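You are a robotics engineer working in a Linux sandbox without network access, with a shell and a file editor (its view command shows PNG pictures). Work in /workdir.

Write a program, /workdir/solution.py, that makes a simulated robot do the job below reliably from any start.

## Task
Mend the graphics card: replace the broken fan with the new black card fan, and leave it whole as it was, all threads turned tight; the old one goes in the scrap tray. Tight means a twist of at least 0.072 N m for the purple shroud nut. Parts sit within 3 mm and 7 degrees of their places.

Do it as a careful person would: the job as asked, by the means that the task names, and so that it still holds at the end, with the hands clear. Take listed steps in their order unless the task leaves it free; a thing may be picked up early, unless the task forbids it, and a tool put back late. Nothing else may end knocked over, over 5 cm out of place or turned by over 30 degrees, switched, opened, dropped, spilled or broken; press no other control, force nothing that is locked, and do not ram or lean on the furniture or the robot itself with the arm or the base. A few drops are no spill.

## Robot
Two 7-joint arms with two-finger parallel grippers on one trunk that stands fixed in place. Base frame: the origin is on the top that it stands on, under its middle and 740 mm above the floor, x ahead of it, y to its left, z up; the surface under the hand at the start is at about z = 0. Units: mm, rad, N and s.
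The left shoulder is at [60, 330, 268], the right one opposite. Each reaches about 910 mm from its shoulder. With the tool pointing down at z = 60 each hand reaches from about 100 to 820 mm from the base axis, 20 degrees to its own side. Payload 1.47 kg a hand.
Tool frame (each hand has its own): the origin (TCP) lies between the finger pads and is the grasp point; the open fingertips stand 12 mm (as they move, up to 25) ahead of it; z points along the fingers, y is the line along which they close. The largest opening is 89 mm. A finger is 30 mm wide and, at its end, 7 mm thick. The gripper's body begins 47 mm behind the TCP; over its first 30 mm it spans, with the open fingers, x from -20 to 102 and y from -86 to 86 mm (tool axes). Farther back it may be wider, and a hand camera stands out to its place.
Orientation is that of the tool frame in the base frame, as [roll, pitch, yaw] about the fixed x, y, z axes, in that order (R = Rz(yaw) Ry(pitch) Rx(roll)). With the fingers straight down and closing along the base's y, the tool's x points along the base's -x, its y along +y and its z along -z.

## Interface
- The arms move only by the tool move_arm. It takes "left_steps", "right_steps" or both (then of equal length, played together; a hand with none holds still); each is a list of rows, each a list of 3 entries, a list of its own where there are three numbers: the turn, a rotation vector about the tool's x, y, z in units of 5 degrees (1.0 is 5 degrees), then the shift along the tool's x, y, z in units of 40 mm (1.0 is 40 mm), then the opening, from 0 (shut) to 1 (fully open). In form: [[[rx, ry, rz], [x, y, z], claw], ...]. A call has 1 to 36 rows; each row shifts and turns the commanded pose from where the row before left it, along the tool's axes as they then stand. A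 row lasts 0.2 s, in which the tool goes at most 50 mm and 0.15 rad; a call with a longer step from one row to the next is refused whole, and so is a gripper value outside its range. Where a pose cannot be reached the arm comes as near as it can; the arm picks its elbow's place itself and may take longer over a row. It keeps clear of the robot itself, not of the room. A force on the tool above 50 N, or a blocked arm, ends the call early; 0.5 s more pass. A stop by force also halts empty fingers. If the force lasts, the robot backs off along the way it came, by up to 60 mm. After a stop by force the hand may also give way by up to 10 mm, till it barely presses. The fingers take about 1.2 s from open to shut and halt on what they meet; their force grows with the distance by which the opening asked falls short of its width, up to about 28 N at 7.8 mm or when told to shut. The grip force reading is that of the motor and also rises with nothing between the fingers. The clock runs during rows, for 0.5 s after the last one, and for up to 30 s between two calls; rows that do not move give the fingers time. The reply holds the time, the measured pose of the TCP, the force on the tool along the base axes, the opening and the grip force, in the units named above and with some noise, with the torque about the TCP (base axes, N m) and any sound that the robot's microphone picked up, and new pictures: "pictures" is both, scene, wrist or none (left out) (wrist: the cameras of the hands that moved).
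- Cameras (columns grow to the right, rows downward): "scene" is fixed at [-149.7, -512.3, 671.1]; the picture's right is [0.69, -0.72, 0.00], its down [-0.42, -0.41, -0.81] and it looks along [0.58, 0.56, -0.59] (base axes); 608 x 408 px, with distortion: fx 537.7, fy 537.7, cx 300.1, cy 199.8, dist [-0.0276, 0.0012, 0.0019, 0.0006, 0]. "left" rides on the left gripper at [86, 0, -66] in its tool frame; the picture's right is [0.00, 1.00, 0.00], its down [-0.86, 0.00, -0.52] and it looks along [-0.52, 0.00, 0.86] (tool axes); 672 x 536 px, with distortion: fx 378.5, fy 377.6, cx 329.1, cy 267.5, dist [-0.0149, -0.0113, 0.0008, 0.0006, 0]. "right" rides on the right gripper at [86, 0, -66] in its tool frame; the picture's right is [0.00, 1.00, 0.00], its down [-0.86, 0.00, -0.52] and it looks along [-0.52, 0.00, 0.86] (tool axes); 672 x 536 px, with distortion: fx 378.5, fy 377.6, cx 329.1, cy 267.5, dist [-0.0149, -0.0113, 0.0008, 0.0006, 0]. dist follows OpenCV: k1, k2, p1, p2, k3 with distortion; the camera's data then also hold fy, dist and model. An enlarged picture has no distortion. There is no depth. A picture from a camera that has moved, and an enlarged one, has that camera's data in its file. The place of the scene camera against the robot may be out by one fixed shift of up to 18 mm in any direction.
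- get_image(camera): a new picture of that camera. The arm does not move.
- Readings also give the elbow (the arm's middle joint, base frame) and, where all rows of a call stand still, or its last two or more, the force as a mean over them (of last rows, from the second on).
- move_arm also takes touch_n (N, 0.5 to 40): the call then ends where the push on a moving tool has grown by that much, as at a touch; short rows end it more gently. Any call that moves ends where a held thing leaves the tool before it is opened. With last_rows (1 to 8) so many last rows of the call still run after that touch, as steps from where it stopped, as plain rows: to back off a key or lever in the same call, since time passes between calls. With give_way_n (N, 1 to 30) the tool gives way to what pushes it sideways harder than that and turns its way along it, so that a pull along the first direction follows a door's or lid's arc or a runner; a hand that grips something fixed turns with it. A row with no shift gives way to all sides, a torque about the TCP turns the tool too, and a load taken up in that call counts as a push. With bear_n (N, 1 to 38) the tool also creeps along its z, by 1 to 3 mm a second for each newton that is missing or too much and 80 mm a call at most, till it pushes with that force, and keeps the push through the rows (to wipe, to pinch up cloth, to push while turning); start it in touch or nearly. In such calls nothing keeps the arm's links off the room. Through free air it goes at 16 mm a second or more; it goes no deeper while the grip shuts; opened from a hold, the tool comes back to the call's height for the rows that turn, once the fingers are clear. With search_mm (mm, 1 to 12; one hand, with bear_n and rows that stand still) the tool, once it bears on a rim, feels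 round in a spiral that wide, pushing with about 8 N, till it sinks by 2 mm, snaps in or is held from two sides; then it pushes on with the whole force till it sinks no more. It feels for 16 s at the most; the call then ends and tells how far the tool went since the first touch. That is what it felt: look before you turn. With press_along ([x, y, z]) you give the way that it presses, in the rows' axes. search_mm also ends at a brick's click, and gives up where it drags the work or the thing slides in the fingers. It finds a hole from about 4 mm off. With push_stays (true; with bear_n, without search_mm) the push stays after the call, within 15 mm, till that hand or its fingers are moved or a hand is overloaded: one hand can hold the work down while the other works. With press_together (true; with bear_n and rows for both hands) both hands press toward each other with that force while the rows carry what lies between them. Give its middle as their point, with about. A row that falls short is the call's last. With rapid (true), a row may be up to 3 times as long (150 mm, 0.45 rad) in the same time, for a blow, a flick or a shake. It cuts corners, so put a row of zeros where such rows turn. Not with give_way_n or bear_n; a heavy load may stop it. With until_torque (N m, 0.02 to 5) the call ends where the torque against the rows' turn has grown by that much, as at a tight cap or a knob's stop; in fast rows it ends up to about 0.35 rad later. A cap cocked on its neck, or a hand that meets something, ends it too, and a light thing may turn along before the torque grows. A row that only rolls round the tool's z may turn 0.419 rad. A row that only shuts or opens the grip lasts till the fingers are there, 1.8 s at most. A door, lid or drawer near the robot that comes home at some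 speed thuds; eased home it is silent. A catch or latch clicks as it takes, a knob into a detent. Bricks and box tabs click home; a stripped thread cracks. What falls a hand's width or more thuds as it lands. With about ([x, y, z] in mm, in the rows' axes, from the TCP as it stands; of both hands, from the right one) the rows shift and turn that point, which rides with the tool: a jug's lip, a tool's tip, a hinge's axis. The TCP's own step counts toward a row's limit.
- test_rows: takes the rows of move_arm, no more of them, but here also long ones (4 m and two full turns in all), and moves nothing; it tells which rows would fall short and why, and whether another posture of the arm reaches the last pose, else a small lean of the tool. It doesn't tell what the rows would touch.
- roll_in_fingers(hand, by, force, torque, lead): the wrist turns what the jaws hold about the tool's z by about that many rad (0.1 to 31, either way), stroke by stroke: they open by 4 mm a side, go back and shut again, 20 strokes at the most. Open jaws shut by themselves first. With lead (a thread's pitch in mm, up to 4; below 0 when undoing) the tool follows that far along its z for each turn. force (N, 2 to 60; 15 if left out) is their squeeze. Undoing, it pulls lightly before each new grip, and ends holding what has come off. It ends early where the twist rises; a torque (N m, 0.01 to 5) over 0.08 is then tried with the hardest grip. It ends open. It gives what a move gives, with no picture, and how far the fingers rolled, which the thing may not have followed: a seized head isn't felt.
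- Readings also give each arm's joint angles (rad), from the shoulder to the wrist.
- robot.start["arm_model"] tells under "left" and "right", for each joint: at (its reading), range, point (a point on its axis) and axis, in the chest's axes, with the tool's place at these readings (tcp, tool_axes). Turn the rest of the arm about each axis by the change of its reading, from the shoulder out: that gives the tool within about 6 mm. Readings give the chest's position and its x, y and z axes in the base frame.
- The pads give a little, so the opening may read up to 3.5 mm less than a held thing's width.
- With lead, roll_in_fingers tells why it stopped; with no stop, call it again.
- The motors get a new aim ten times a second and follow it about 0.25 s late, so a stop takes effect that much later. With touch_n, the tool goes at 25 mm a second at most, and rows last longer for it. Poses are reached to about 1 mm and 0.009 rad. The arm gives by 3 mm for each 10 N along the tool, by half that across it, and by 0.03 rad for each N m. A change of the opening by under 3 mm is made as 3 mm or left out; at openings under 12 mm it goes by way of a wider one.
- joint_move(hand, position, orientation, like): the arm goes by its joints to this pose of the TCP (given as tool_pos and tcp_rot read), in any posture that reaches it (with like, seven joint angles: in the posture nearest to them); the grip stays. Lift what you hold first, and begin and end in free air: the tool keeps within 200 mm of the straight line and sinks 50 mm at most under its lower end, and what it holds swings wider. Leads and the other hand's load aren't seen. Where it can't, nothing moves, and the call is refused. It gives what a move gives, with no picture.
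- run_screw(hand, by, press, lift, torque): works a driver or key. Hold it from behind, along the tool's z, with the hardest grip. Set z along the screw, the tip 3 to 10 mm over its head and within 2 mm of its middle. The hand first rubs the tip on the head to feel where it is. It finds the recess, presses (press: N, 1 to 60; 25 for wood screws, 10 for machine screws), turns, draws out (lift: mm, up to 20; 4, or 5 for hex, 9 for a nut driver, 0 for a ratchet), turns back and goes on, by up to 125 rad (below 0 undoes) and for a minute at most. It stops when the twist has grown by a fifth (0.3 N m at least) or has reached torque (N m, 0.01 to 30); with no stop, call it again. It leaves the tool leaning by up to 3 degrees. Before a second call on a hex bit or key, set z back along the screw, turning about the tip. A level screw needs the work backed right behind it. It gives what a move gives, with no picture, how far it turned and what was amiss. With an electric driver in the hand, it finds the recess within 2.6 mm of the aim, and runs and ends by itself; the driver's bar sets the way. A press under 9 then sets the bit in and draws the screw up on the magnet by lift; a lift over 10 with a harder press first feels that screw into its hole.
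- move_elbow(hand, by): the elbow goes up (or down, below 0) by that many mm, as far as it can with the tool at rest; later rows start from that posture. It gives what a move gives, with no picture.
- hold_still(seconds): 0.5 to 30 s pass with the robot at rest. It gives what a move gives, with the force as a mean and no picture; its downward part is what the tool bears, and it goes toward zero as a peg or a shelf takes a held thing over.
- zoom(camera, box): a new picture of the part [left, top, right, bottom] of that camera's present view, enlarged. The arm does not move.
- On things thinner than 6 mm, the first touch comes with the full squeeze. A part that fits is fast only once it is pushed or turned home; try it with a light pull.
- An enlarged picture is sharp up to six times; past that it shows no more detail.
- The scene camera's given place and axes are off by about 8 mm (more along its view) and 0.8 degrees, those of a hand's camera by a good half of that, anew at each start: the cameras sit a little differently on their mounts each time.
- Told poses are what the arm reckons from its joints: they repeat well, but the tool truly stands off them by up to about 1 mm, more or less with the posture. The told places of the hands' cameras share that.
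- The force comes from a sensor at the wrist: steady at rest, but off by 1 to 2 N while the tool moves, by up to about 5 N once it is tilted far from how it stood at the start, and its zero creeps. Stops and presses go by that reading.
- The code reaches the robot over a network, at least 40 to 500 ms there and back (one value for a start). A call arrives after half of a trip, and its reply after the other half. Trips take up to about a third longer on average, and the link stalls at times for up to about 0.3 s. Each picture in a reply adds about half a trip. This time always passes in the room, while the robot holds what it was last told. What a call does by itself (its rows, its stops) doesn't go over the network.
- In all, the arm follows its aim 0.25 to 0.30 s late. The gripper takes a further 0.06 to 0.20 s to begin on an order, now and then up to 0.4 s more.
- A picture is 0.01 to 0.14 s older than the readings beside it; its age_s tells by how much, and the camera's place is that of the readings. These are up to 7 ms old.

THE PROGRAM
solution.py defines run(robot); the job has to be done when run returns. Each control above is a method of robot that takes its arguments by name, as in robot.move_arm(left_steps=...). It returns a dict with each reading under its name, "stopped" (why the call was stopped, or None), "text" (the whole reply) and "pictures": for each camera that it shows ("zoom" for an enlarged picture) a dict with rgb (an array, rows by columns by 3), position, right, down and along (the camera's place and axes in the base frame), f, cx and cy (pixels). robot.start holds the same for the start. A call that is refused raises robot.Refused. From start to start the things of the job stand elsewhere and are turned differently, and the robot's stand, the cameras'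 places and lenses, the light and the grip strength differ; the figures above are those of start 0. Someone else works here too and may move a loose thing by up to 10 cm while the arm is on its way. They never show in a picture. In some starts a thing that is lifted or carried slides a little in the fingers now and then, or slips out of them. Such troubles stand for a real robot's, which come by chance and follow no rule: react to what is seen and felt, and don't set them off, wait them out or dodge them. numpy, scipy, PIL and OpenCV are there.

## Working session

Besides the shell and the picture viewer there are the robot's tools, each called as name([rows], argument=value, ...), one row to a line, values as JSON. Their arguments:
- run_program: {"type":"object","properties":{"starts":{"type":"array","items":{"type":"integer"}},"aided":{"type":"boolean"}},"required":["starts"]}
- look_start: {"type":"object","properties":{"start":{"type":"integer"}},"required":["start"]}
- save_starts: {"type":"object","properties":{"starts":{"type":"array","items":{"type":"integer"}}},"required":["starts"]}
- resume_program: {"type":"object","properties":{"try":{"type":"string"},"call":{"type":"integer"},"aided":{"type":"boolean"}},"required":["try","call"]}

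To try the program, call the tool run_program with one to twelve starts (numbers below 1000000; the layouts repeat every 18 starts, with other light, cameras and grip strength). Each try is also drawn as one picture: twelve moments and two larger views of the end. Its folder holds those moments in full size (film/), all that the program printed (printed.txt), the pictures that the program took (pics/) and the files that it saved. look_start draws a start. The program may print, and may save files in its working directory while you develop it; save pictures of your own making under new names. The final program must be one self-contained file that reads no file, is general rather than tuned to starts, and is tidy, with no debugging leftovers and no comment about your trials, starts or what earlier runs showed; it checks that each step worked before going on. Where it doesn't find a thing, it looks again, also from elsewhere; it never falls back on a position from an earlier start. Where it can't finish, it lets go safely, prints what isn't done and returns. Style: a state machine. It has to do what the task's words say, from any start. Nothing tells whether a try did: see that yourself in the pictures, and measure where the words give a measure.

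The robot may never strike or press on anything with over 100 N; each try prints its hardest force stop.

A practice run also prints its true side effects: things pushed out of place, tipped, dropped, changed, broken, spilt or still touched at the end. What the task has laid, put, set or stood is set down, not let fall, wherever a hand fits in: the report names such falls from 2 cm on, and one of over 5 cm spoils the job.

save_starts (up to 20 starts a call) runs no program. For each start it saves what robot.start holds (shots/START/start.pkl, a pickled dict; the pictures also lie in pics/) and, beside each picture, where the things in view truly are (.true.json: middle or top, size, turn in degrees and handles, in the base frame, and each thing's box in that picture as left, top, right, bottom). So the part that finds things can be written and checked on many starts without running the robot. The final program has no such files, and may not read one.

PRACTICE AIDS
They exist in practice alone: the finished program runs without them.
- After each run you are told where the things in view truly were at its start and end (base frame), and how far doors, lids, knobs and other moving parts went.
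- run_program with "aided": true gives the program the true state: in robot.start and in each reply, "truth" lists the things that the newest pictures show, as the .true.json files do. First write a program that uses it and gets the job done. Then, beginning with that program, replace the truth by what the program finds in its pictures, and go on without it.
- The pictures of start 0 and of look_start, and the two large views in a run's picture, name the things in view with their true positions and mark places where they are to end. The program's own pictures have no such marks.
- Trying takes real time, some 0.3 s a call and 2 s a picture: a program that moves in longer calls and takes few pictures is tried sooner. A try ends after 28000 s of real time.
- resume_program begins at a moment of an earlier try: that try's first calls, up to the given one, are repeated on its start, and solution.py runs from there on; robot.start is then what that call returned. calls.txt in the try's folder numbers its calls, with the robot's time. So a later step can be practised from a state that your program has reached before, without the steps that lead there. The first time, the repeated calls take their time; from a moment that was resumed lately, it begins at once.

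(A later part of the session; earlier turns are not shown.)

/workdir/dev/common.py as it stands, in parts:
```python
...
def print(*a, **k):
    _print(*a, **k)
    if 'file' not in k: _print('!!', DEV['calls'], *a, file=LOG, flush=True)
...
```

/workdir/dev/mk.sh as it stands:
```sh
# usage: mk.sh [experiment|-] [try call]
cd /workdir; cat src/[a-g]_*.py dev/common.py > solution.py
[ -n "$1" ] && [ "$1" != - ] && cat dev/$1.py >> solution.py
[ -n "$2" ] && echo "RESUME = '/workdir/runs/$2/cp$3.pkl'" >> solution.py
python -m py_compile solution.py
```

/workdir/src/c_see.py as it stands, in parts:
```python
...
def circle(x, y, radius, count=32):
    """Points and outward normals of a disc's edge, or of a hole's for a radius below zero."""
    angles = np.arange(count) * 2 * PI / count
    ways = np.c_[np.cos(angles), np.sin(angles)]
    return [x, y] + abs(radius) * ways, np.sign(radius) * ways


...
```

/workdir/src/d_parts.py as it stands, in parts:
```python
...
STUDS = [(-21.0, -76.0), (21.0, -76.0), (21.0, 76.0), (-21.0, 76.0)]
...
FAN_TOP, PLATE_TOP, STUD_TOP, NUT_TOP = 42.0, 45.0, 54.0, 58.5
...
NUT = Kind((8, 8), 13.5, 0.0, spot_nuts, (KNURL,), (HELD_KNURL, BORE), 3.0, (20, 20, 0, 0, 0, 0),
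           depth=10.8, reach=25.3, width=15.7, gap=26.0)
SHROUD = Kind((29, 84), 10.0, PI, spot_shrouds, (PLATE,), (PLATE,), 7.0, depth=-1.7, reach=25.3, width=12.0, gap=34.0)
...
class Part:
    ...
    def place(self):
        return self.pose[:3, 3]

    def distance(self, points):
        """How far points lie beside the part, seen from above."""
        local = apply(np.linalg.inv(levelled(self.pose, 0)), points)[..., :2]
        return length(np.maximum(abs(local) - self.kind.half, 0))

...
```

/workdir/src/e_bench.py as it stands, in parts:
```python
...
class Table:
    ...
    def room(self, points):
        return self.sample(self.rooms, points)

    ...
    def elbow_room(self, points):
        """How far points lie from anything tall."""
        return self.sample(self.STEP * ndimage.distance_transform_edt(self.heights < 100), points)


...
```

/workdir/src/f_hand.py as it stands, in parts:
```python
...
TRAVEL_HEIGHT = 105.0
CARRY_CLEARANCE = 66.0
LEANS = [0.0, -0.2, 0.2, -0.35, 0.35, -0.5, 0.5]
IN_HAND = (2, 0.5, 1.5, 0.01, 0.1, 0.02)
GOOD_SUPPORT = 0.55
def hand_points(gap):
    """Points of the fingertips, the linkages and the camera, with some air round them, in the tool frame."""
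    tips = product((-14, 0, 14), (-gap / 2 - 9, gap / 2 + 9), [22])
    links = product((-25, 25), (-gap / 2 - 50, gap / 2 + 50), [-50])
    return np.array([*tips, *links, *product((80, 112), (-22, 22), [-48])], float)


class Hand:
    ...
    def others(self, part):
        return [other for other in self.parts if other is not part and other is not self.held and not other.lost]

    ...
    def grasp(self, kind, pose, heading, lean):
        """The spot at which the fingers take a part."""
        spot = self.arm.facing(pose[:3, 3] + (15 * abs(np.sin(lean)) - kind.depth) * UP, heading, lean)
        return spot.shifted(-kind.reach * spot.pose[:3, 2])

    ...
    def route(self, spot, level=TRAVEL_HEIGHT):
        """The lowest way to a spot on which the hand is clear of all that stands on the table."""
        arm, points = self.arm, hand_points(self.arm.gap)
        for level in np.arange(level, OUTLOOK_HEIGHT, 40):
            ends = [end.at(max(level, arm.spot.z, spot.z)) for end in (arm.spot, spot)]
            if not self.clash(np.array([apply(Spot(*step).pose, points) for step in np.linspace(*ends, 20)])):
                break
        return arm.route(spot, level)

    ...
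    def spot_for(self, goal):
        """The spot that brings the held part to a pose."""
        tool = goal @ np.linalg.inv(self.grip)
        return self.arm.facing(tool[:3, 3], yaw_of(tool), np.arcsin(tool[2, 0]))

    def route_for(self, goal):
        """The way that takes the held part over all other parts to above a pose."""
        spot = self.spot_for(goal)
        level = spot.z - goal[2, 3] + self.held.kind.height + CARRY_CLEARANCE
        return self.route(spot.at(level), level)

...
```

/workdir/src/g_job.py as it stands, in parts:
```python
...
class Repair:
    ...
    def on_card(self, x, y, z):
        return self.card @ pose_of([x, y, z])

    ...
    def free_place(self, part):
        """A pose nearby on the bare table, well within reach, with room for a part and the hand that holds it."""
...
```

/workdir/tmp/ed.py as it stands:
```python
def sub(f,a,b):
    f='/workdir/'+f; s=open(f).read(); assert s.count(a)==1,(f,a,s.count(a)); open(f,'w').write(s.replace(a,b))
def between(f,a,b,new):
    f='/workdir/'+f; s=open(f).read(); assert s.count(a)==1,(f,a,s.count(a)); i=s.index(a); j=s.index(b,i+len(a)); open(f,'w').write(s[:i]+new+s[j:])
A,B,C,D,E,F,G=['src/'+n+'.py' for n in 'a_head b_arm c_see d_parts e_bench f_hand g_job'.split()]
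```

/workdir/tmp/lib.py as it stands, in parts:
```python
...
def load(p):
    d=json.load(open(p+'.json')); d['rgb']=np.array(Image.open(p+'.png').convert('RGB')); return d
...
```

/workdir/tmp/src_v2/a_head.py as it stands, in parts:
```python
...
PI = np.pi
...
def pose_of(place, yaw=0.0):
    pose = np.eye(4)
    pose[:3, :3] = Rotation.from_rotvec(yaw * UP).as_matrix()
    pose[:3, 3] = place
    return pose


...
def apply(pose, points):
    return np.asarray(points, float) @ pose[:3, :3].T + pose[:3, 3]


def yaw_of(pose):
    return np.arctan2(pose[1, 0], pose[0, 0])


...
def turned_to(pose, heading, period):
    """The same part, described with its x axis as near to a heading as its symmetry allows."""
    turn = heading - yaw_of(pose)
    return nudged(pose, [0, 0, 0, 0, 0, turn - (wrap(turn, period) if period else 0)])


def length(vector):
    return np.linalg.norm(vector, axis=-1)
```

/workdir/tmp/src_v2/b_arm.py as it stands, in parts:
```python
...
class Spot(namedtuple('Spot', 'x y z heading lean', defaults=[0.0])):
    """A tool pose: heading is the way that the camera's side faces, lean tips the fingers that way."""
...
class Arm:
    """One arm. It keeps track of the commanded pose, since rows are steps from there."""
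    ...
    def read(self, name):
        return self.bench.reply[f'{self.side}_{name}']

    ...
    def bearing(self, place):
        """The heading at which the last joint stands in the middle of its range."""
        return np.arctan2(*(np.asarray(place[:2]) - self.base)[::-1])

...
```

run_program(starts=[108,110,112,113,114,117,118,119,121,122,123,124])

```text
start 108: the program ran to its end; ended at 80 s after 45 calls; force stops 0; side effects: none; picture: runs/027_start108/film.png
truly, at the start (base frame, mm): black card fan middle [330.0, -64.0, 36.0], turned -90.0 degrees; black card fan middle [430.0, -196.0, 6.0], turned 92.0 degrees; white fan shroud middle [330.0, -100.0, 45.0], turned -90.0 degrees; purple shroud nut middle [309.0, -24.0, 52.0], turned -90.0 degrees; purple shroud nut middle [351.0, -24.0, 52.0], turned -90.0 degrees; purple shroud nut middle [309.0, -176.0, 52.0], turned -90.0 degrees; purple shroud nut middle [351.0, -176.0, 52.0], turned -90.0 degrees; broken fan middle [330.0, -136.0, 36.0], turned -90.0 degrees; scrap tray top [315.0, 130.0, 4.0], turned -90.0 degrees; scrap tray middle [315.0, 130.0, 12.0], turned -90.0 degrees; twin fan card middle [330.0, -100.0, 34.0], turned -90.0 degrees; blue controller card middle [390.0, 363.0, 36.0], turned -90.0 degrees; graphics card leaflet middle [610.0, -208.0, 133.0], turned -95.0 degrees; yellow backup module middle [280.0, 345.0, 20.0], turned -90.0 degrees
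truly, at the end (base frame, mm): black card fan middle [330.0, -64.0, 36.0], turned -90.0 degrees; black card fan middle [430.0, -196.0, 6.0], turned 92.0 degrees; white fan shroud middle [330.0, -100.0, 45.0], turned -90.0 degrees; purple shroud nut middle [309.0, -24.0, 52.0], turned -90.0 degrees; purple shroud nut middle [351.0, -24.0, 52.0], turned -90.0 degrees; purple shroud nut middle [309.0, -176.0, 52.0], turned -90.0 degrees; purple shroud nut middle [351.0, -176.0, 52.0], turned -90.0 degrees; broken fan middle [330.0, -136.0, 36.0], turned -90.0 degrees; scrap tray top [315.0, 130.0, 4.0], turned -90.0 degrees; twin fan card middle [330.0, -100.0, 34.0], turned -90.0 degrees; graphics card leaflet middle [610.0, -208.0, 133.0], turned -95.0 degrees; scrap tray middle [315.0, 130.0, 12.0], turned -90.0 degrees
cards [1, 0, 1, 1] [[325, -280], [370, -265], [430, 110], [220, -25], [325, -370]] cpu 1.9

start 110: the program ran to its end; ended at 68 s after 44 calls; force stops 0; side effects: none; picture: runs/027_start110/film.png
truly, at the start (base frame, mm): black card fan middle [230.0, 36.0, 36.0], turned -90.0 degrees; black card fan middle [367.0, -24.0, 6.0], turned 139.0 degrees; white fan shroud middle [230.0, 0.0, 45.0], turned -90.0 degrees; purple shroud nut middle [209.0, 76.0, 52.0], turned -90.0 degrees; purple shroud nut middle [251.0, 76.0, 52.0], turned -90.0 degrees; purple shroud nut middle [209.0, -76.0, 52.0], turned -90.0 degrees; purple shroud nut middle [251.0, -76.0, 52.0], turned -90.0 degrees; broken fan middle [230.0, -36.0, 36.0], turned -90.0 degrees; scrap tray top [215.0, 230.0, 4.0], turned -90.0 degrees; graphics card leaflet middle [517.0, -47.0, 133.0], turned -90.0 degrees; twin fan card middle [230.0, 0.0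, 34.0], turned -90.0 degrees; blue controller card middle [290.0, 463.0, 36.0], turned -90.0 degrees; scrap tray middle [215.0, 230.0, 12.0], turned -90.0 degrees; white air filter middle [315.0, 560.0, 35.0], turned -90.0 degrees; yellow backup module middle [180.0, 445.0, 20.0], turned -90.0 degrees; white air filter middle [265.0, 560.0, 35.0], turned -90.0 degrees
truly, at the end (base frame, mm): black card fan middle [230.0, 36.0, 36.0], turned -90.0 degrees; black card fan middle [367.0, -24.0, 6.0], turned 139.0 degrees; white fan shroud middle [230.0, 0.0, 45.0], turned -90.0 degrees; purple shroud nut middle [209.0, 76.0, 52.0], turned -90.0 degrees; purple shroud nut middle [251.0, 76.0, 52.0], turned -90.0 degrees; purple shroud nut middle [209.0, -76.0, 52.0], turned -90.0 degrees; purple shroud nut middle [251.0, -76.0, 52.0], turned -90.0 degrees; broken fan middle [230.0, -36.0, 36.0], turned -90.0 degrees; scrap tray top [215.0, 230.0, 4.0], turned -90.0 degrees; twin fan card middle [230.0, 0.0, 34.0], turned -90.0 degrees; graphics card leaflet middle [517.0, -47.0, 133.0], turned -90.0 degrees; scrap tray middle [215.0, 230.0, 12.0], turned -90.0 degrees
cards [1, 0, 1, 1] [[280, -190], [310, -250], [310, 155], [325, 230], [325, -370]] cpu 2.6

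start 112: the program ran to its end; ended at 68 s after 43 calls; force stops 0; side effects: none; picture: runs/027_start112/film.png
truly, at the start (base frame, mm): black card fan middle [280.0, -64.0, 36.0], turned -90.0 degrees; black card fan middle [347.0, -311.0, 6.0], turned 37.0 degrees; white fan shroud middle [280.0, -100.0, 45.0], turned -90.0 degrees; purple shroud nut middle [259.0, -24.0, 52.0], turned -90.0 degrees; purple shroud nut middle [301.0, -24.0, 52.0], turned -90.0 degrees; purple shroud nut middle [259.0, -176.0, 52.0], turned -90.0 degrees; purple shroud nut middle [301.0, -176.0, 52.0], turned -90.0 degrees; broken fan middle [280.0, -136.0, 36.0], turned -90.0 degrees; scrap tray top [265.0, 130.0, 4.0], turned -90.0 degrees; graphics card leaflet middle [563.0, -144.0, 133.0], turned -85.0 degrees; scrap tray middle [265.0, 130.0, 12.0], turned -90.0 degrees; twin fan card middle [280.0, -100.0, 34.0], turned -90.0 degrees; blue controller card middle [340.0, 363.0, 36.0], turned -90.0 degrees; yellow backup module middle [230.0, 345.0, 20.0], turned -90.0 degrees; white air filter middle [365.0, 460.0, 35.0], turned -90.0 degrees
truly, at the end (base frame, mm): black card fan middle [280.0, -64.0, 36.0], turned -90.0 degrees; black card fan middle [347.0, -311.0, 6.0], turned 37.0 degrees; white fan shroud middle [280.0, -100.0, 45.0], turned -90.0 degrees; purple shroud nut middle [259.0, -24.0, 52.0], turned -90.0 degrees; purple shroud nut middle [301.0, -24.0, 52.0], turned -90.0 degrees; purple shroud nut middle [259.0, -176.0, 52.0], turned -90.0 degrees; purple shroud nut middle [301.0, -176.0, 52.0], turned -90.0 degrees; broken fan middle [280.0, -136.0, 36.0], turned -90.0 degrees; scrap tray top [265.0, 130.0, 4.0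], turned -90.0 degrees; twin fan card middle [280.0, -100.0, 34.0], turned -90.0 degrees; graphics card leaflet middle [563.0, -144.0, 133.0], turned -85.0 degrees; scrap tray middle [265.0, 130.0, 12.0], turned -90.0 degrees
cards [1, 0, 1, 1] [[325, -400], [370, -445], [370, 170], [175, -85], [280, -520]] cpu 2.2

start 113: the program ran to its end; ended at 76 s after 43 calls; force stops 0; side effects: none; picture: runs/027_start113/film.png
truly, at the start (base frame, mm): black card fan middle [230.0, -64.0, 36.0], turned -90.0 degrees; white fan shroud middle [230.0, -100.0, 45.0], turned -90.0 degrees; purple shroud nut middle [209.0, -24.0, 52.0], turned -90.0 degrees; purple shroud nut middle [251.0, -24.0, 52.0], turned -90.0 degrees; purple shroud nut middle [209.0, -176.0, 52.0], turned -90.0 degrees; purple shroud nut middle [251.0, -176.0, 52.0], turned -90.0 degrees; broken fan middle [230.0, -136.0, 36.0], turned -90.0 degrees; scrap tray top [215.0, 130.0, 4.0], turned -90.0 degrees; graphics card leaflet middle [493.0, -184.0, 133.0], turned -91.0 degrees; scrap tray middle [215.0, 130.0, 12.0], turned -90.0 degrees; twin fan card middle [230.0, -100.0, 34.0], turned -90.0 degrees; blue controller card middle [290.0, 363.0, 36.0], turned -90.0 degrees
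truly, at the end (base frame, mm): black card fan middle [230.0, -64.0, 36.0], turned -90.0 degrees; black card fan middle [178.0, -392.0, 6.0], turned -167.0 degrees; white fan shroud middle [230.0, -100.0, 45.0], turned -90.0 degrees; purple shroud nut middle [209.0, -24.0, 52.0], turned -90.0 degrees; purple shroud nut middle [251.0, -24.0, 52.0], turned -90.0 degrees; purple shroud nut middle [209.0, -176.0, 52.0], turned -90.0 degrees; purple shroud nut middle [251.0, -176.0, 52.0], turned -90.0 degrees; broken fan middle [230.0, -136.0, 36.0], turned -90.0 degrees; scrap tray top [215.0, 130.0, 4.0], turned -90.0 degrees; twin fan card middle [230.0, -100.0, 34.0], turned -90.0 degrees; graphics card leaflet middle [493.0, -184.0, 133.0], turned -91.0 degrees; scrap tray middle [215.0, 130.0, 12.0], turned -90.0 degrees
cards [1, 0, 1, 1] [[280, -475], [325, 155], [385, 185], [310, 110], [370, -535]] cpu 3.2

start 114: the program ran to its end; ended at 76 s after 43 calls; force stops 0; side effects: none; picture: runs/027_start114/film.png
truly, at the start (base frame, mm): black card fan middle [180.0, -14.0, 36.0], turned -90.0 degrees; black card fan middle [162.0, -242.0, 6.0], turned 41.0 degrees; white fan shroud middle [180.0, -50.0, 45.0], turned -90.0 degrees; purple shroud nut middle [159.0, 26.0, 52.0], turned -90.0 degrees; purple shroud nut middle [201.0, 26.0, 52.0], turned -90.0 degrees; purple shroud nut middle [159.0, -126.0, 52.0], turned -90.0 degrees; purple shroud nut middle [201.0, -126.0, 52.0], turned -90.0 degrees; broken fan middle [180.0, -86.0, 36.0], turned -90.0 degrees; scrap tray top [165.0, 180.0, 4.0], turned -90.0 degrees; graphics card leaflet middle [402.0, -166.0, 133.0], turned -102.0 degrees; scrap tray middle [165.0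, 180.0, 12.0], turned -90.0 degrees; twin fan card middle [180.0, -50.0, 34.0], turned -90.0 degrees; blue controller card middle [240.0, 413.0, 36.0], turned -90.0 degrees
truly, at the end (base frame, mm): black card fan middle [180.0, -14.0, 36.0], turned -90.0 degrees; black card fan middle [162.0, -242.0, 6.0], turned 41.0 degrees; white fan shroud middle [180.0, -50.0, 45.0], turned -90.0 degrees; purple shroud nut middle [159.0, 26.0, 52.0], turned -90.0 degrees; purple shroud nut middle [201.0, 26.0, 52.0], turned -90.0 degrees; purple shroud nut middle [159.0, -126.0, 52.0], turned -90.0 degrees; purple shroud nut middle [201.0, -126.0, 52.0], turned -90.0 degrees; broken fan middle [180.0, -86.0, 36.0], turned -90.0 degrees; scrap tray top [165.0, 180.0, 4.0], turned -90.0 degrees; twin fan card middle [180.0, -50.0, 34.0], turned -90.0 degrees; graphics card leaflet middle [402.0, -166.0, 133.0], turned -102.0 degrees; scrap tray middle [165.0, 180.0, 12.0], turned -90.0 degrees
cards [1, 0, 1, 1] [[280, 185], [340, 215], [265, 125], [265, 230], [415, 170]] cpu 7.0

start 117: the program ran to its end; ended at 81 s after 43 calls; force stops 0; side effects: none; picture: runs/027_start117/film.png
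truly, at the start (base frame, mm): black card fan middle [280.0, -114.0, 36.0], turned -90.0 degrees; black card fan middle [273.0, -372.0, 6.0], turned 116.0 degrees; white fan shroud middle [280.0, -150.0, 45.0], turned -90.0 degrees; purple shroud nut middle [259.0, -74.0, 52.0], turned -90.0 degrees; purple shroud nut middle [301.0, -74.0, 52.0], turned -90.0 degrees; purple shroud nut middle [259.0, -226.0, 52.0], turned -90.0 degrees; purple shroud nut middle [301.0, -226.0, 52.0], turned -90.0 degrees; broken fan middle [280.0, -186.0, 36.0], turned -90.0 degrees; scrap tray top [265.0, 80.0, 4.0], turned -90.0 degrees; scrap tray middle [265.0, 80.0, 12.0], turned -90.0 degrees; graphics card leaflet middle [507.0, -213.0, 133.0], turned -87.0 degrees; twin fan card middle [280.0, -150.0, 34.0], turned -90.0 degrees; blue controller card middle [340.0, 313.0, 36.0], turned -90.0 degrees; yellow backup module middle [230.0, 295.0, 20.0], turned -90.0 degrees
truly, at the end (base frame, mm): black card fan middle [280.0, -114.0, 36.0], turned -90.0 degrees; black card fan middle [273.0, -372.0, 6.0], turned 116.0 degrees; white fan shroud middle [280.0, -150.0, 45.0], turned -90.0 degrees; purple shroud nut middle [259.0, -74.0, 52.0], turned -90.0 degrees; purple shroud nut middle [301.0, -74.0, 52.0], turned -90.0 degrees; purple shroud nut middle [259.0, -226.0, 52.0], turned -90.0 degrees; purple shroud nut middle [301.0, -226.0, 52.0], turned -90.0 degrees; broken fan middle [280.0, -186.0, 36.0], turned -90.0 degrees; scrap tray top [265.0, 80.0, 4.0], turned -90.0 degrees; twin fan card middle [280.0, -150.0, 34.0], turned -90.0 degrees; graphics card leaflet middle [507.0, -213.0, 133.0], turned -87.0 degrees; scrap tray middle [265.0, 80.0, 12.0], turned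 -90.0 degrees
cards [1, 1, 1, 0] [[280, -475], [310, -535], [385, 140], [175, -85], [460, 140]] cpu 2.5

start 118: the program ran to its end; ended at 71 s after 43 calls; force stops 0; side effects: none; picture: runs/027_start118/film.png
truly, at the start (base frame, mm): black card fan middle [330.0, 36.0, 36.0], turned -90.0 degrees; black card fan middle [430.0, 67.0, 6.0], turned 147.0 degrees; white fan shroud middle [330.0, 0.0, 45.0], turned -90.0 degrees; purple shroud nut middle [309.0, 76.0, 52.0], turned -90.0 degrees; purple shroud nut middle [351.0, 76.0, 52.0], turned -90.0 degrees; purple shroud nut middle [309.0, -76.0, 52.0], turned -90.0 degrees; purple shroud nut middle [351.0, -76.0, 52.0], turned -90.0 degrees; broken fan middle [330.0, -36.0, 36.0], turned -90.0 degrees; scrap tray top [315.0, 230.0, 4.0], turned -90.0 degrees; scrap tray middle [315.0, 230.0, 12.0], turned -90.0 degrees; blue controller card middle [390.0, 463.0, 36.0], turned -90.0 degrees; twin fan card middle [330.0, 0.0, 34.0], turned -90.0 degrees; graphics card leaflet middle [579.0, 28.0, 133.0], turned -91.0 degrees; yellow backup module middle [280.0, 445.0, 20.0], turned -90.0 degrees; black cage fan middle [290.0, 515.0, 22.0], turned -90.0 degrees; white air filter middle [415.0, 560.0, 35.0], turned -90.0 degrees
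truly, at the end (base frame, mm): black card fan middle [330.0, 36.0, 36.0], turned -90.0 degrees; black card fan middle [430.0, 67.0, 6.0], turned 147.0 degrees; white fan shroud middle [330.0, 0.0, 45.0], turned -90.0 degrees; purple shroud nut middle [309.0, 76.0, 52.0], turned -90.0 degrees; purple shroud nut middle [351.0, 76.0, 52.0], turned -90.0 degrees; purple shroud nut middle [309.0, -76.0, 52.0], turned -90.0 degrees; purple shroud nut middle [351.0, -76.0, 52.0], turned -90.0 degrees; broken fan middle [330.0, -36.0, 36.0], turned -90.0 degrees; scrap tray top [315.0, 230.0, 4.0], turned -90.0 degrees; twin fan card middle [330.0, 0.0, 34.0], turned -90.0 degrees; graphics card leaflet middle [579.0, 28.0, 133.0], turned -91.0 degrees; scrap tray middle [315.0, 230.0, 12.0], turned -90.0 degrees
cards [1, 0, 1, 1] [[325, -175], [340, -235], [220, 80], [220, 20], [205, -100]] cpu 2.0

start 119: the program ran to its end; ended at 77 s after 45 calls; force stops 0; side effects: none; picture: runs/027_start119/film.png
truly, at the start (base frame, mm): black card fan middle [330.0, 36.0, 36.0], turned -90.0 degrees; black card fan middle [345.0, -190.0, 6.0], turned 171.0 degrees; white fan shroud middle [330.0, 0.0, 45.0], turned -90.0 degrees; purple shroud nut middle [309.0, 76.0, 52.0], turned -90.0 degrees; purple shroud nut middle [351.0, 76.0, 52.0], turned -90.0 degrees; purple shroud nut middle [309.0, -76.0, 52.0], turned -90.0 degrees; purple shroud nut middle [351.0, -76.0, 52.0], turned -90.0 degrees; broken fan middle [330.0, -36.0, 36.0], turned -90.0 degrees; scrap tray top [315.0, 230.0, 4.0], turned -90.0 degrees; graphics card leaflet middle [558.0, 84.0, 133.0], turned -101.0 degrees; twin fan card middle [330.0, 0.0, 34.0], turned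 -90.0 degrees; scrap tray middle [315.0, 230.0, 12.0], turned -90.0 degrees; blue controller card middle [390.0, 463.0, 36.0], turned -90.0 degrees; yellow backup module middle [280.0, 445.0, 20.0], turned -90.0 degrees; black cage fan middle [290.0, 515.0, 22.0], turned -90.0 degrees; white air filter middle [415.0, 560.0, 35.0], turned -90.0 degrees
truly, at the end (base frame, mm): black card fan middle [330.0, 36.0, 36.0], turned -90.0 degrees; black card fan middle [345.0, -190.0, 6.0], turned 171.0 degrees; white fan shroud middle [330.0, 0.0, 45.0], turned -90.0 degrees; purple shroud nut middle [309.0, 76.0, 52.0], turned -90.0 degrees; purple shroud nut middle [351.0, 76.0, 52.0], turned -90.0 degrees; purple shroud nut middle [309.0, -76.0, 52.0], turned -90.0 degrees; purple shroud nut middle [351.0, -76.0, 52.0], turned -90.0 degrees; broken fan middle [330.0, -36.0, 36.0], turned -90.0 degrees; scrap tray top [315.0, 230.0, 4.0], turned -90.0 degrees; twin fan card middle [330.0, 0.0, 34.0], turned -90.0 degrees; graphics card leaflet middle [558.0, 84.0, 133.0], turned -101.0 degrees; scrap tray middle [315.0, 230.0, 12.0], turned -90.0 degrees
cards [1, 0, 1, 1] [[220, -70], [280, -175], [220, 80], [220, 20], [325, -295]] cpu 2.2

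start 121: the program ran to its end; ended at 84 s after 45 calls; force stops 0; side effects: none; picture: runs/027_start121/film.png
truly, at the start (base frame, mm): black card fan middle [330.0, -114.0, 36.0], turned -90.0 degrees; black card fan middle [350.0, -333.0, 6.0], turned 87.0 degrees; white fan shroud middle [330.0, -150.0, 45.0], turned -90.0 degrees; purple shroud nut middle [309.0, -74.0, 52.0], turned -90.0 degrees; purple shroud nut middle [351.0, -74.0, 52.0], turned -90.0 degrees; purple shroud nut middle [309.0, -226.0, 52.0], turned -90.0 degrees; purple shroud nut middle [351.0, -226.0, 52.0], turned -90.0 degrees; broken fan middle [330.0, -186.0, 36.0], turned -90.0 degrees; scrap tray top [315.0, 80.0, 4.0], turned -90.0 degrees; graphics card leaflet middle [591.0, -29.0, 133.0], turned -81.0 degrees; twin fan card middle [330.0, -150.0, 34.0], turned -90.0 degrees; scrap tray middle [315.0, 80.0, 12.0], turned -90.0 degrees
truly, at the end (base frame, mm): black card fan middle [330.0, -114.0, 36.0], turned -90.0 degrees; black card fan middle [350.0, -333.0, 6.0], turned 87.0 degrees; white fan shroud middle [330.0, -150.0, 45.0], turned -90.0 degrees; purple shroud nut middle [309.0, -74.0, 52.0], turned -90.0 degrees; purple shroud nut middle [351.0, -74.0, 52.0], turned -90.0 degrees; purple shroud nut middle [309.0, -226.0, 52.0], turned -90.0 degrees; purple shroud nut middle [351.0, -226.0, 52.0], turned -90.0 degrees; broken fan middle [330.0, -186.0, 36.0], turned -90.0 degrees; scrap tray top [315.0, 80.0, 4.0], turned -90.0 degrees; twin fan card middle [330.0, -150.0, 34.0], turned -90.0 degrees; scrap tray middle [315.0, 80.0, 12.0], turned -90.0 degrees; graphics card leaflet middle [591.0, -29.0, 133.0], turned -81.0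 degrees
cards [1, 1, 1, 0] [[430, -355], [355, -415], [220, -70], [220, -10], [520, -415]] cpu 1.9

start 122: the program ran to its end; ended at 70 s after 43 calls; force stops 0; side effects: none; picture: runs/027_start122/film.png
truly, at the start (base frame, mm): black card fan middle [280.0, -64.0, 36.0], turned -90.0 degrees; black card fan middle [336.0, -305.0, 6.0], turned -121.0 degrees; white fan shroud middle [280.0, -100.0, 45.0], turned -90.0 degrees; purple shroud nut middle [259.0, -24.0, 52.0], turned -90.0 degrees; purple shroud nut middle [301.0, -24.0, 52.0], turned -90.0 degrees; purple shroud nut middle [259.0, -176.0, 52.0], turned -90.0 degrees; purple shroud nut middle [301.0, -176.0, 52.0], turned -90.0 degrees; broken fan middle [280.0, -136.0, 36.0], turned -90.0 degrees; scrap tray top [265.0, 130.0, 4.0], turned -90.0 degrees; graphics card leaflet middle [507.0, -228.0, 133.0], turned -95.0 degrees; twin fan card middle [280.0, -100.0, 34.0], turned -90.0 degrees; scrap tray middle [265.0, 130.0, 12.0], turned -90.0 degrees
truly, at the end (base frame, mm): black card fan middle [280.0, -64.0, 36.0], turned -90.0 degrees; black card fan middle [336.0, -305.0, 6.0], turned -121.0 degrees; white fan shroud middle [280.0, -100.0, 45.0], turned -90.0 degrees; purple shroud nut middle [259.0, -24.0, 52.0], turned -90.0 degrees; purple shroud nut middle [301.0, -24.0, 52.0], turned -90.0 degrees; purple shroud nut middle [259.0, -176.0, 52.0], turned -90.0 degrees; purple shroud nut middle [301.0, -176.0, 52.0], turned -90.0 degrees; broken fan middle [280.0, -136.0, 36.0], turned -90.0 degrees; scrap tray top [265.0, 130.0, 4.0], turned -90.0 degrees; twin fan card middle [280.0, -100.0, 34.0], turned -90.0 degrees; graphics card leaflet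 middle [507.0, -228.0, 133.0], turned -95.0 degrees; scrap tray middle [265.0, 130.0, 12.0], turned -90.0 degrees
cards [1, 0, 1, 1] [[175, -85], [370, 125], [430, 155], [370, 185], [265, -505]] cpu 2.6

start 123: the program ran to its end; ended at 70 s after 43 calls; force stops 0; side effects: none; picture: runs/027_start123/film.png
truly, at the start (base frame, mm): black card fan middle [230.0, -14.0, 36.0], turned -90.0 degrees; black card fan middle [30.0, -158.0, 6.0], turned -29.0 degrees; white fan shroud middle [230.0, -50.0, 45.0], turned -90.0 degrees; purple shroud nut middle [209.0, 26.0, 52.0], turned -90.0 degrees; purple shroud nut middle [251.0, 26.0, 52.0], turned -90.0 degrees; purple shroud nut middle [209.0, -126.0, 52.0], turned -90.0 degrees; purple shroud nut middle [251.0, -126.0, 52.0], turned -90.0 degrees; broken fan middle [230.0, -86.0, 36.0], turned -90.0 degrees; scrap tray top [215.0, 180.0, 4.0], turned -90.0 degrees; graphics card leaflet middle [444.0, -185.0, 133.0], turned -82.0 degrees; scrap tray middle [215.0, 180.0, 12.0], turned -90.0 degrees; twin fan card middle [230.0, -50.0, 34.0], turned -90.0 degrees; blue controller card middle [290.0, 413.0, 36.0], turned -90.0 degrees
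truly, at the end (base frame, mm): black card fan middle [230.0, -14.0, 36.0], turned -90.0 degrees; black card fan middle [30.0, -158.0, 6.0], turned -29.0 degrees; white fan shroud middle [230.0, -50.0, 45.0], turned -90.0 degrees; purple shroud nut middle [209.0, 26.0, 52.0], turned -90.0 degrees; purple shroud nut middle [251.0, 26.0, 52.0], turned -90.0 degrees; purple shroud nut middle [209.0, -126.0, 52.0], turned -90.0 degrees; purple shroud nut middle [251.0, -126.0, 52.0], turned -90.0 degrees; broken fan middle [230.0, -86.0, 36.0], turned -90.0 degrees; twin fan card middle [230.0, -50.0, 34.0], turned -90.0 degrees; graphics card leaflet middle [444.0, -185.0, 133.0], turned -82.0 degrees; scrap tray middle [215.0, 180.0, 12.0], turned -90.0 degrees
cards [1, 0, 1, 1] [[325, 185], [400, 185], [310, 140], [310, 230], [265, -490]] cpu 5.5

start 124: the program ran to its end; ended at 85 s after 43 calls; force stops 0; side effects: none; picture: runs/027_start124/film.png
truly, at the start (base frame, mm): black card fan middle [280.0, -64.0, 36.0], turned -90.0 degrees; black card fan middle [118.0, -153.0, 6.0], turned 72.0 degrees; white fan shroud middle [280.0, -100.0, 45.0], turned -90.0 degrees; purple shroud nut middle [259.0, -24.0, 52.0], turned -90.0 degrees; purple shroud nut middle [301.0, -24.0, 52.0], turned -90.0 degrees; purple shroud nut middle [259.0, -176.0, 52.0], turned -90.0 degrees; purple shroud nut middle [301.0, -176.0, 52.0], turned -90.0 degrees; broken fan middle [280.0, -136.0, 36.0], turned -90.0 degrees; scrap tray top [265.0, 130.0, 4.0], turned -90.0 degrees; graphics card leaflet middle [490.0, 16.0, 133.0], turned -93.0 degrees; scrap tray middle [265.0, 130.0, 12.0], turned -90.0 degrees; twin fan card middle [280.0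, -100.0, 34.0], turned -90.0 degrees; blue controller card middle [340.0, 363.0, 36.0], turned -90.0 degrees; yellow backup module middle [230.0, 345.0, 20.0], turned -90.0 degrees
truly, at the end (base frame, mm): black card fan middle [280.0, -64.0, 36.0], turned -90.0 degrees; black card fan middle [118.0, -153.0, 6.0], turned 72.0 degrees; white fan shroud middle [280.0, -100.0, 45.0], turned -90.0 degrees; purple shroud nut middle [259.0, -24.0, 52.0], turned -90.0 degrees; purple shroud nut middle [301.0, -24.0, 52.0], turned -90.0 degrees; purple shroud nut middle [259.0, -176.0, 52.0], turned -90.0 degrees; purple shroud nut middle [301.0, -176.0, 52.0], turned -90.0 degrees; broken fan middle [280.0, -136.0, 36.0], turned -90.0 degrees; scrap tray top [265.0, 130.0, 4.0], turned -90.0 degrees; twin fan card middle [280.0, -100.0, 34.0], turned -90.0 degrees; graphics card leaflet middle [490.0, 16.0, 133.0], turned -93.0 degrees; scrap tray middle [265.0, 130.0, 12.0], turned -90.0 degrees
cards [1, 0, 1, 1] [[325, -325], [385, -355], [175, -85], [190, 35], [475, -385]] cpu 2.5
```

```bash
cd /workdir && cat > tmp/plan.py <<'E'
import glob,os,sys,pickle,zlib,io
from PIL import Image
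for f in sorted(glob.glob('/workdir/src/[a-g]_*.py')): exec(open(f).read())
def note(*a): pass
class Loader(pickle.Unpickler):
    def persistent_load(self,k): return None if k in('ROBOT','NONE') else globals()[k]
Arm.reaches=lambda s,*st: length(np.array(st[-1][:2])-s.base)<690
ims=[]
for d in sorted(glob.glob('/workdir/runs/027_start*')):
    f=glob.glob(d+'/cp*.pkl')[0]
    r,_=Loader(io.BytesIO(zlib.decompress(open(f,'rb').read()))).load()
    arm,hand,t=r.arm,r.hand,r.bench.table
    for n,(x,y) in zip(r.nuts,STUDS): n.pose=r.on_card(x,y,NUT_TOP)
    r.shroud.pose=r.on_card(0,0,PLATE_TOP)
    im=np.zeros((200,240,3),np.uint8); im[...,1]=90*(t.rooms>0); im[...,0]=np.clip(t.heights,0,255); im=cv2.resize(im,None,fx=2.5,fy=2.5,interpolation=0)
    px=lambda p: tuple(((np.array(p[:2])-t.CORNER)/2+1)[::-1].astype(int).tolist())
    cv2.circle(im,px(r.new_fan.place),12,(255,255,0),1); out=[]
    for part in r.nuts+[r.shroud]:
        spot=hand.grasp(part.kind,part.pose,arm.bearing(part.place)+2.3 if part.kind is NUT else yaw_of(turned_to(part.pose,arm.bearing(part.place),PI)),0.0)
        arm.spot=spot; arm.aim=spot.pose; arm.gap=0
        hand.held,hand.grip=part,np.linalg.inv(spot.pose)@turned_to(part.pose,spot.heading,part.kind.period)
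        a=part.place.copy(); part.pose=goal=r.free_place(part); out.append((*goal[:2,3].round().astype(int).tolist(),int(max(s.z for s in hand.route_for(goal))))); s=hand.spot_for(goal); hand.held=None
        cv2.line(im,px(a),px(goal[:3,3]),(120,120,255),1); cv2.line(im,px(goal[:3,3]),px(apply(s.pose,[100,0,0])),(0,255,255),1)
        cv2.polylines(im,[np.array([px(apply(goal,[x*part.kind.half[0],y*part.kind.half[1],0])) for x,y in((1,1),(1,-1),(-1,-1),(-1,1))])],True,(255,255,255),1)
    print(int(d[-3:])%18,out); ims.append(im[::-1,::-1][70:430,80:])
W=np.vstack([np.hstack(ims[k:k+3]) for k in range(0,12,3)]); Image.fromarray(W).save('/workdir/tmp/a.png')
E
cat > tmp/e1.py <<'E'
exec(open('/workdir/tmp/ed.py').read())
between(G,'        cells = cells[abs(length','        for _, goal in sorted(options','''        radii = length(cells[:, :2] - arm.base)
        awkward = 2.5 * np.maximum(140 - table.elbow_room(cells), 0) + 3 * np.maximum(abs(radii - 400) - 130, 0)
        for yaw in yaw_of(self.card) + np.array([0, PI / 2] if kind is SHROUD else [0]):
            points = cells[:, None] + apply(pose_of([0, 0, 0], yaw), np.outer(np.linspace(-1, 1, 7), [0, kind.half[1] - kind.half[0], 0]))
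            rooms = np.min([table.room(points), *(other.distance(points) for other in hand.others(part))], 0).min(1) - kind.half[0]
            costs = length(cells - part.place) + 5 * np.maximum(38 - rooms, 0) + awkward
            fits = (rooms > 22) & (radii > 235)
            roomy += [(cost, x, y, yaw) for cost, (x, y, _) in zip(costs[fits], cells[fits])]
        for cost, x, y, yaw in sorted(roomy)[:250]:
            goal = turned_to(pose_of([x, y, kind.height], yaw), arm.bearing([x, y]), kind.period)
            clash = hand.clash(apply(hand.spot_for(goal).pose, hand_points(kind.gap)))
            options.append((cost + 100 * clash + 2 * max(step.z for step in hand.route_for(goal)), goal))
''')
E
python tmp/e1.py; python tmp/plan.py
```

```text
0 [(325, -280, 94), (385, -280, 93), (430, 50, 94), (220, -25, 94), (145, -70, 103)]
2 [(280, -175, 94), (325, -145, 94), (340, 65, 94), (115, 140, 94), (310, -250, 103)]
4 [(175, -85, 94), (370, -250, 94), (175, -25, 94), (175, 35, 94), (115, 140, 103)]
5 [(295, -265, 94), (325, -70, 94), (325, 110, 94), (310, 65, 94), (115, -70, 103)]
6 [(265, 110, 93), (280, -40, 94), (295, 155, 94), (55, 140, 374), (-50, 185, 103)]
9 [(175, -85, 94), (310, -445, 94), (175, -25, 94), (160, 95, 94), (265, -520, 103)]
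10 [(220, -70, 94), (355, -175, 93), (220, 80, 94), (220, 20, 94), (145, 110, 103)]
11 [(220, -70, 94), (220, -10, 94), (220, 80, 94), (220, 140, 94), (145, 110, 103)]
13 [(430, -295, 94), (430, -235, 94), (220, -70, 94), (220, -10, 94), (325, -430, 103)]
14 [(175, -85, 94), (175, -25, 94), (370, 95, 94), (175, 35, 94), (115, 140, 103)]
15 [(130, -70, 93), (325, 125, 94), (115, 140, 94), (130, 80, 94), (-20, 170, 103)]
16 [(175, -85, 94), (325, -295, 94), (175, -25, 93), (175, 35, 94), (340, -370, 103)]
```

View /workdir/tmp/a.png

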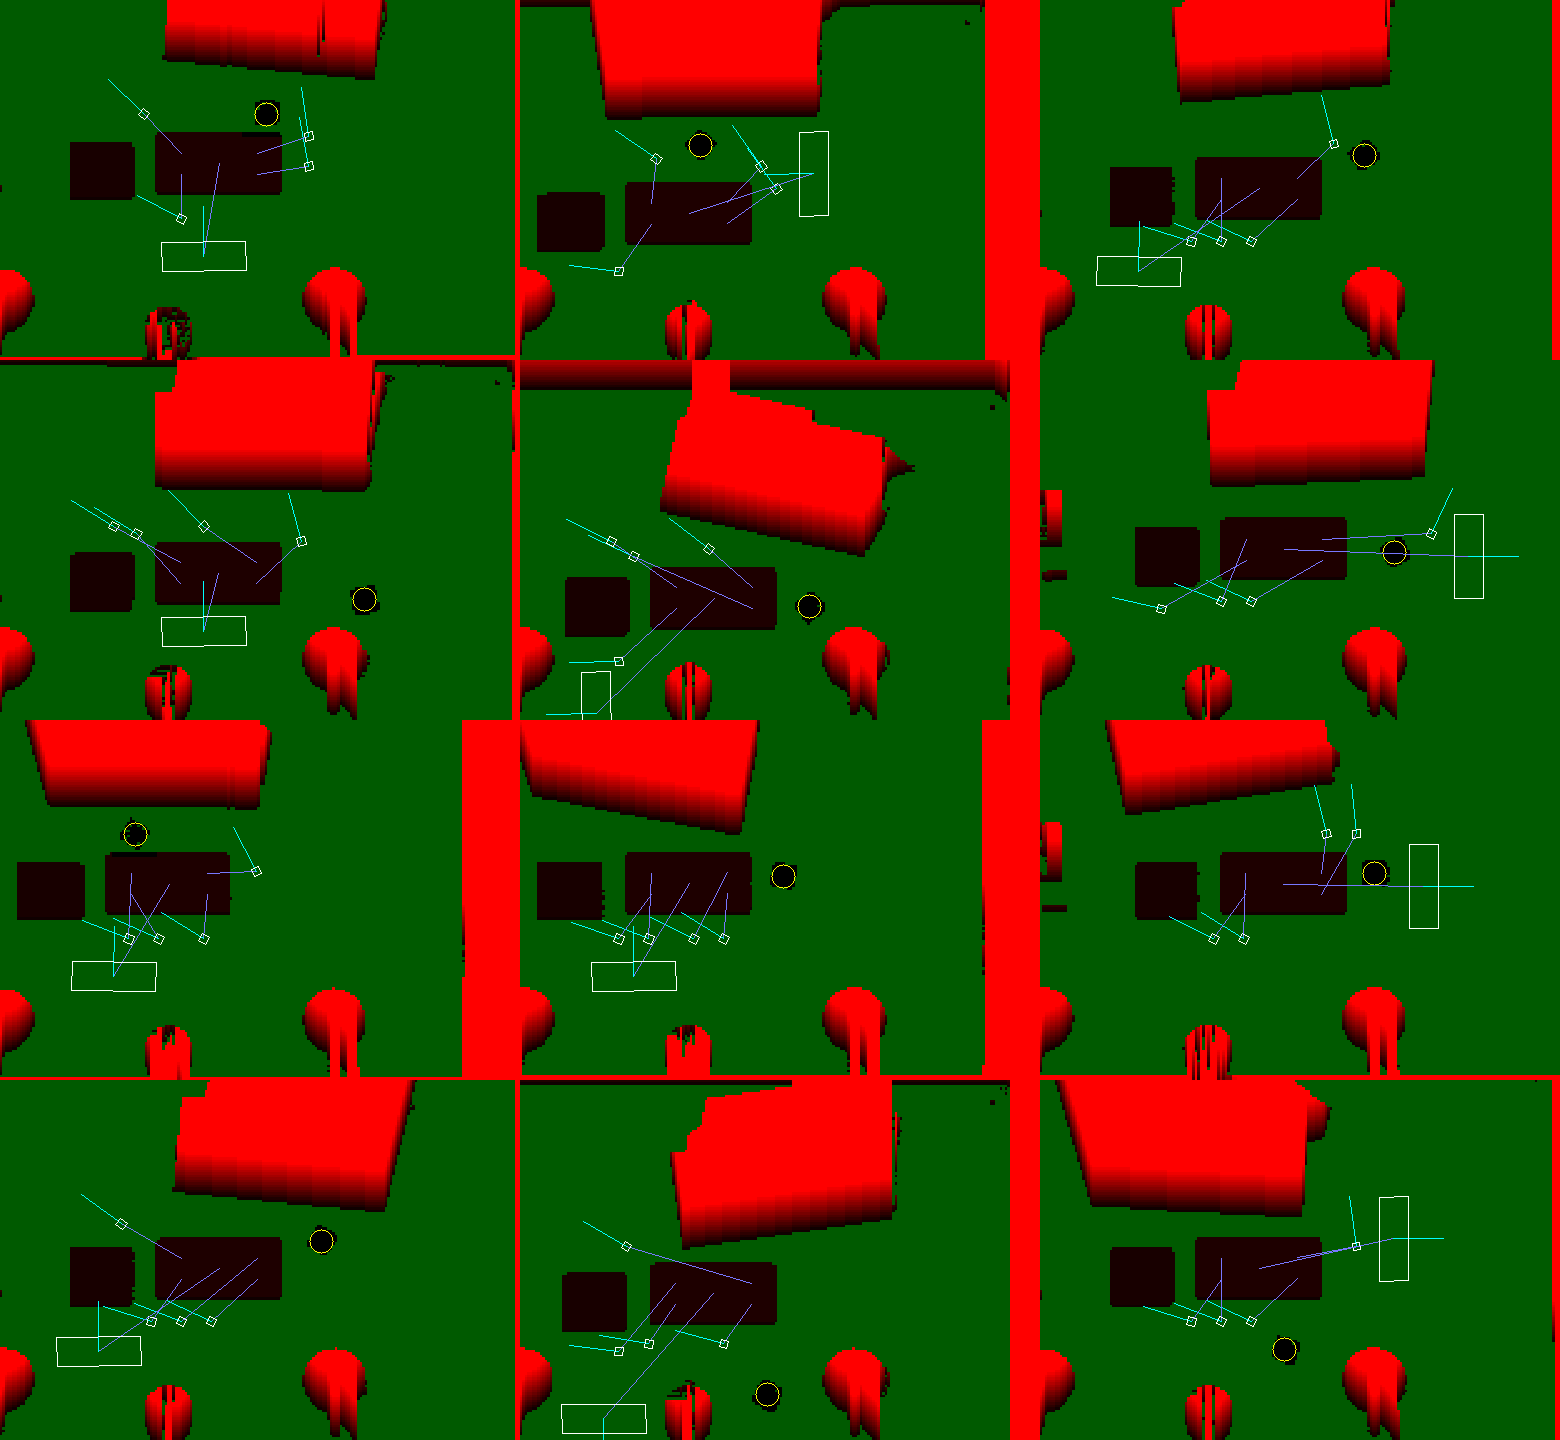

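```bash
cd /workdir && cat > tmp/e1.py <<'E'
exec(open('/workdir/tmp/ed.py').read())
sub(G,'''        awkward = 2.5 * np.maximum(140 - table.elbow_room(cells), 0) + 3 * np.maximum(abs(radii - 400) - 130, 0)
''','''        awkward = 3 * np.maximum([140 - table.elbow_room(cells), abs(radii - 400) - 130, 170 - cells[:, 0]], 0).sum(0)
''')
sub(G,'fits = (rooms > 22) & (radii > 235)','fits = (rooms > 22) & (radii > 235) & (cells[:, 0] > 110)')
E
python tmp/e1.py; python tmp/plan.py
```

```text
0 [(325, -280, 94), (385, -280, 93), (430, 50, 94), (220, -25, 94), (175, 95, 103)]
2 [(280, -175, 94), (325, -145, 94), (325, 50, 94), (310, 155, 94), (310, -250, 103)]
4 [(175, -85, 94), (370, -250, 94), (175, -25, 94), (175, 35, 94), (325, -415, 103)]
5 [(295, -265, 94), (295, -460, 94), (325, 110, 94), (310, 65, 94), (250, -535, 103)]
6 [(265, 125, 93), (280, -40, 94), (280, 65, 94), (265, 170, 374), (340, 170, 103)]
9 [(175, -85, 94), (310, -445, 94), (175, -25, 94), (175, 20, 94), (265, -520, 103)]
10 [(220, -70, 94), (355, -175, 93), (220, 80, 94), (220, 20, 94), (325, -250, 103)]
11 [(220, -70, 94), (220, -10, 94), (220, 80, 94), (220, 140, 94), (340, -280, 103)]
13 [(430, -295, 94), (430, -355, 94), (220, -70, 94), (220, -10, 94), (325, -430, 103)]
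14 [(175, -85, 94), (175, -25, 94), (370, 95, 94), (175, 35, 94), (295, -475, 103)]
15 [(310, 140, 93), (280, -490, 94), (355, 110, 94), (130, 95, 94), (115, -70, 103)]
16 [(175, -85, 94), (325, -295, 94), (175, -25, 93), (175, 35, 94), (340, -370, 103)]
```

```bash
cd /workdir && cat > tmp/e1.py <<'E'
exec(open('/workdir/tmp/ed.py').read())
sub(F,'''            if not self.clash(np.array([apply(Spot(*step).pose, points) for step in np.linspace(*ends, 20)])):
''','''            swept = np.concatenate([apply(Spot(*step).pose, points) for step in np.linspace(*ends, 20)])
            if not self.clash(swept[swept[:, 0] > ROBOT_FRONT]):
''')
sub(F,'''CARRY_CLEARANCE = 66.0
''','''CARRY_CLEARANCE = 66.0
ROBOT_FRONT = 110.0
''')
sub(G,'cells[:, 0] > 110','cells[:, 0] > ROBOT_FRONT')
E
python tmp/e1.py; python tmp/plan.py | sed -n 5p; sh dev/mk.sh
```

```text
6 [(265, 125, 93), (280, -40, 94), (280, 65, 94), (265, 170, 94), (340, 170, 103)]
```

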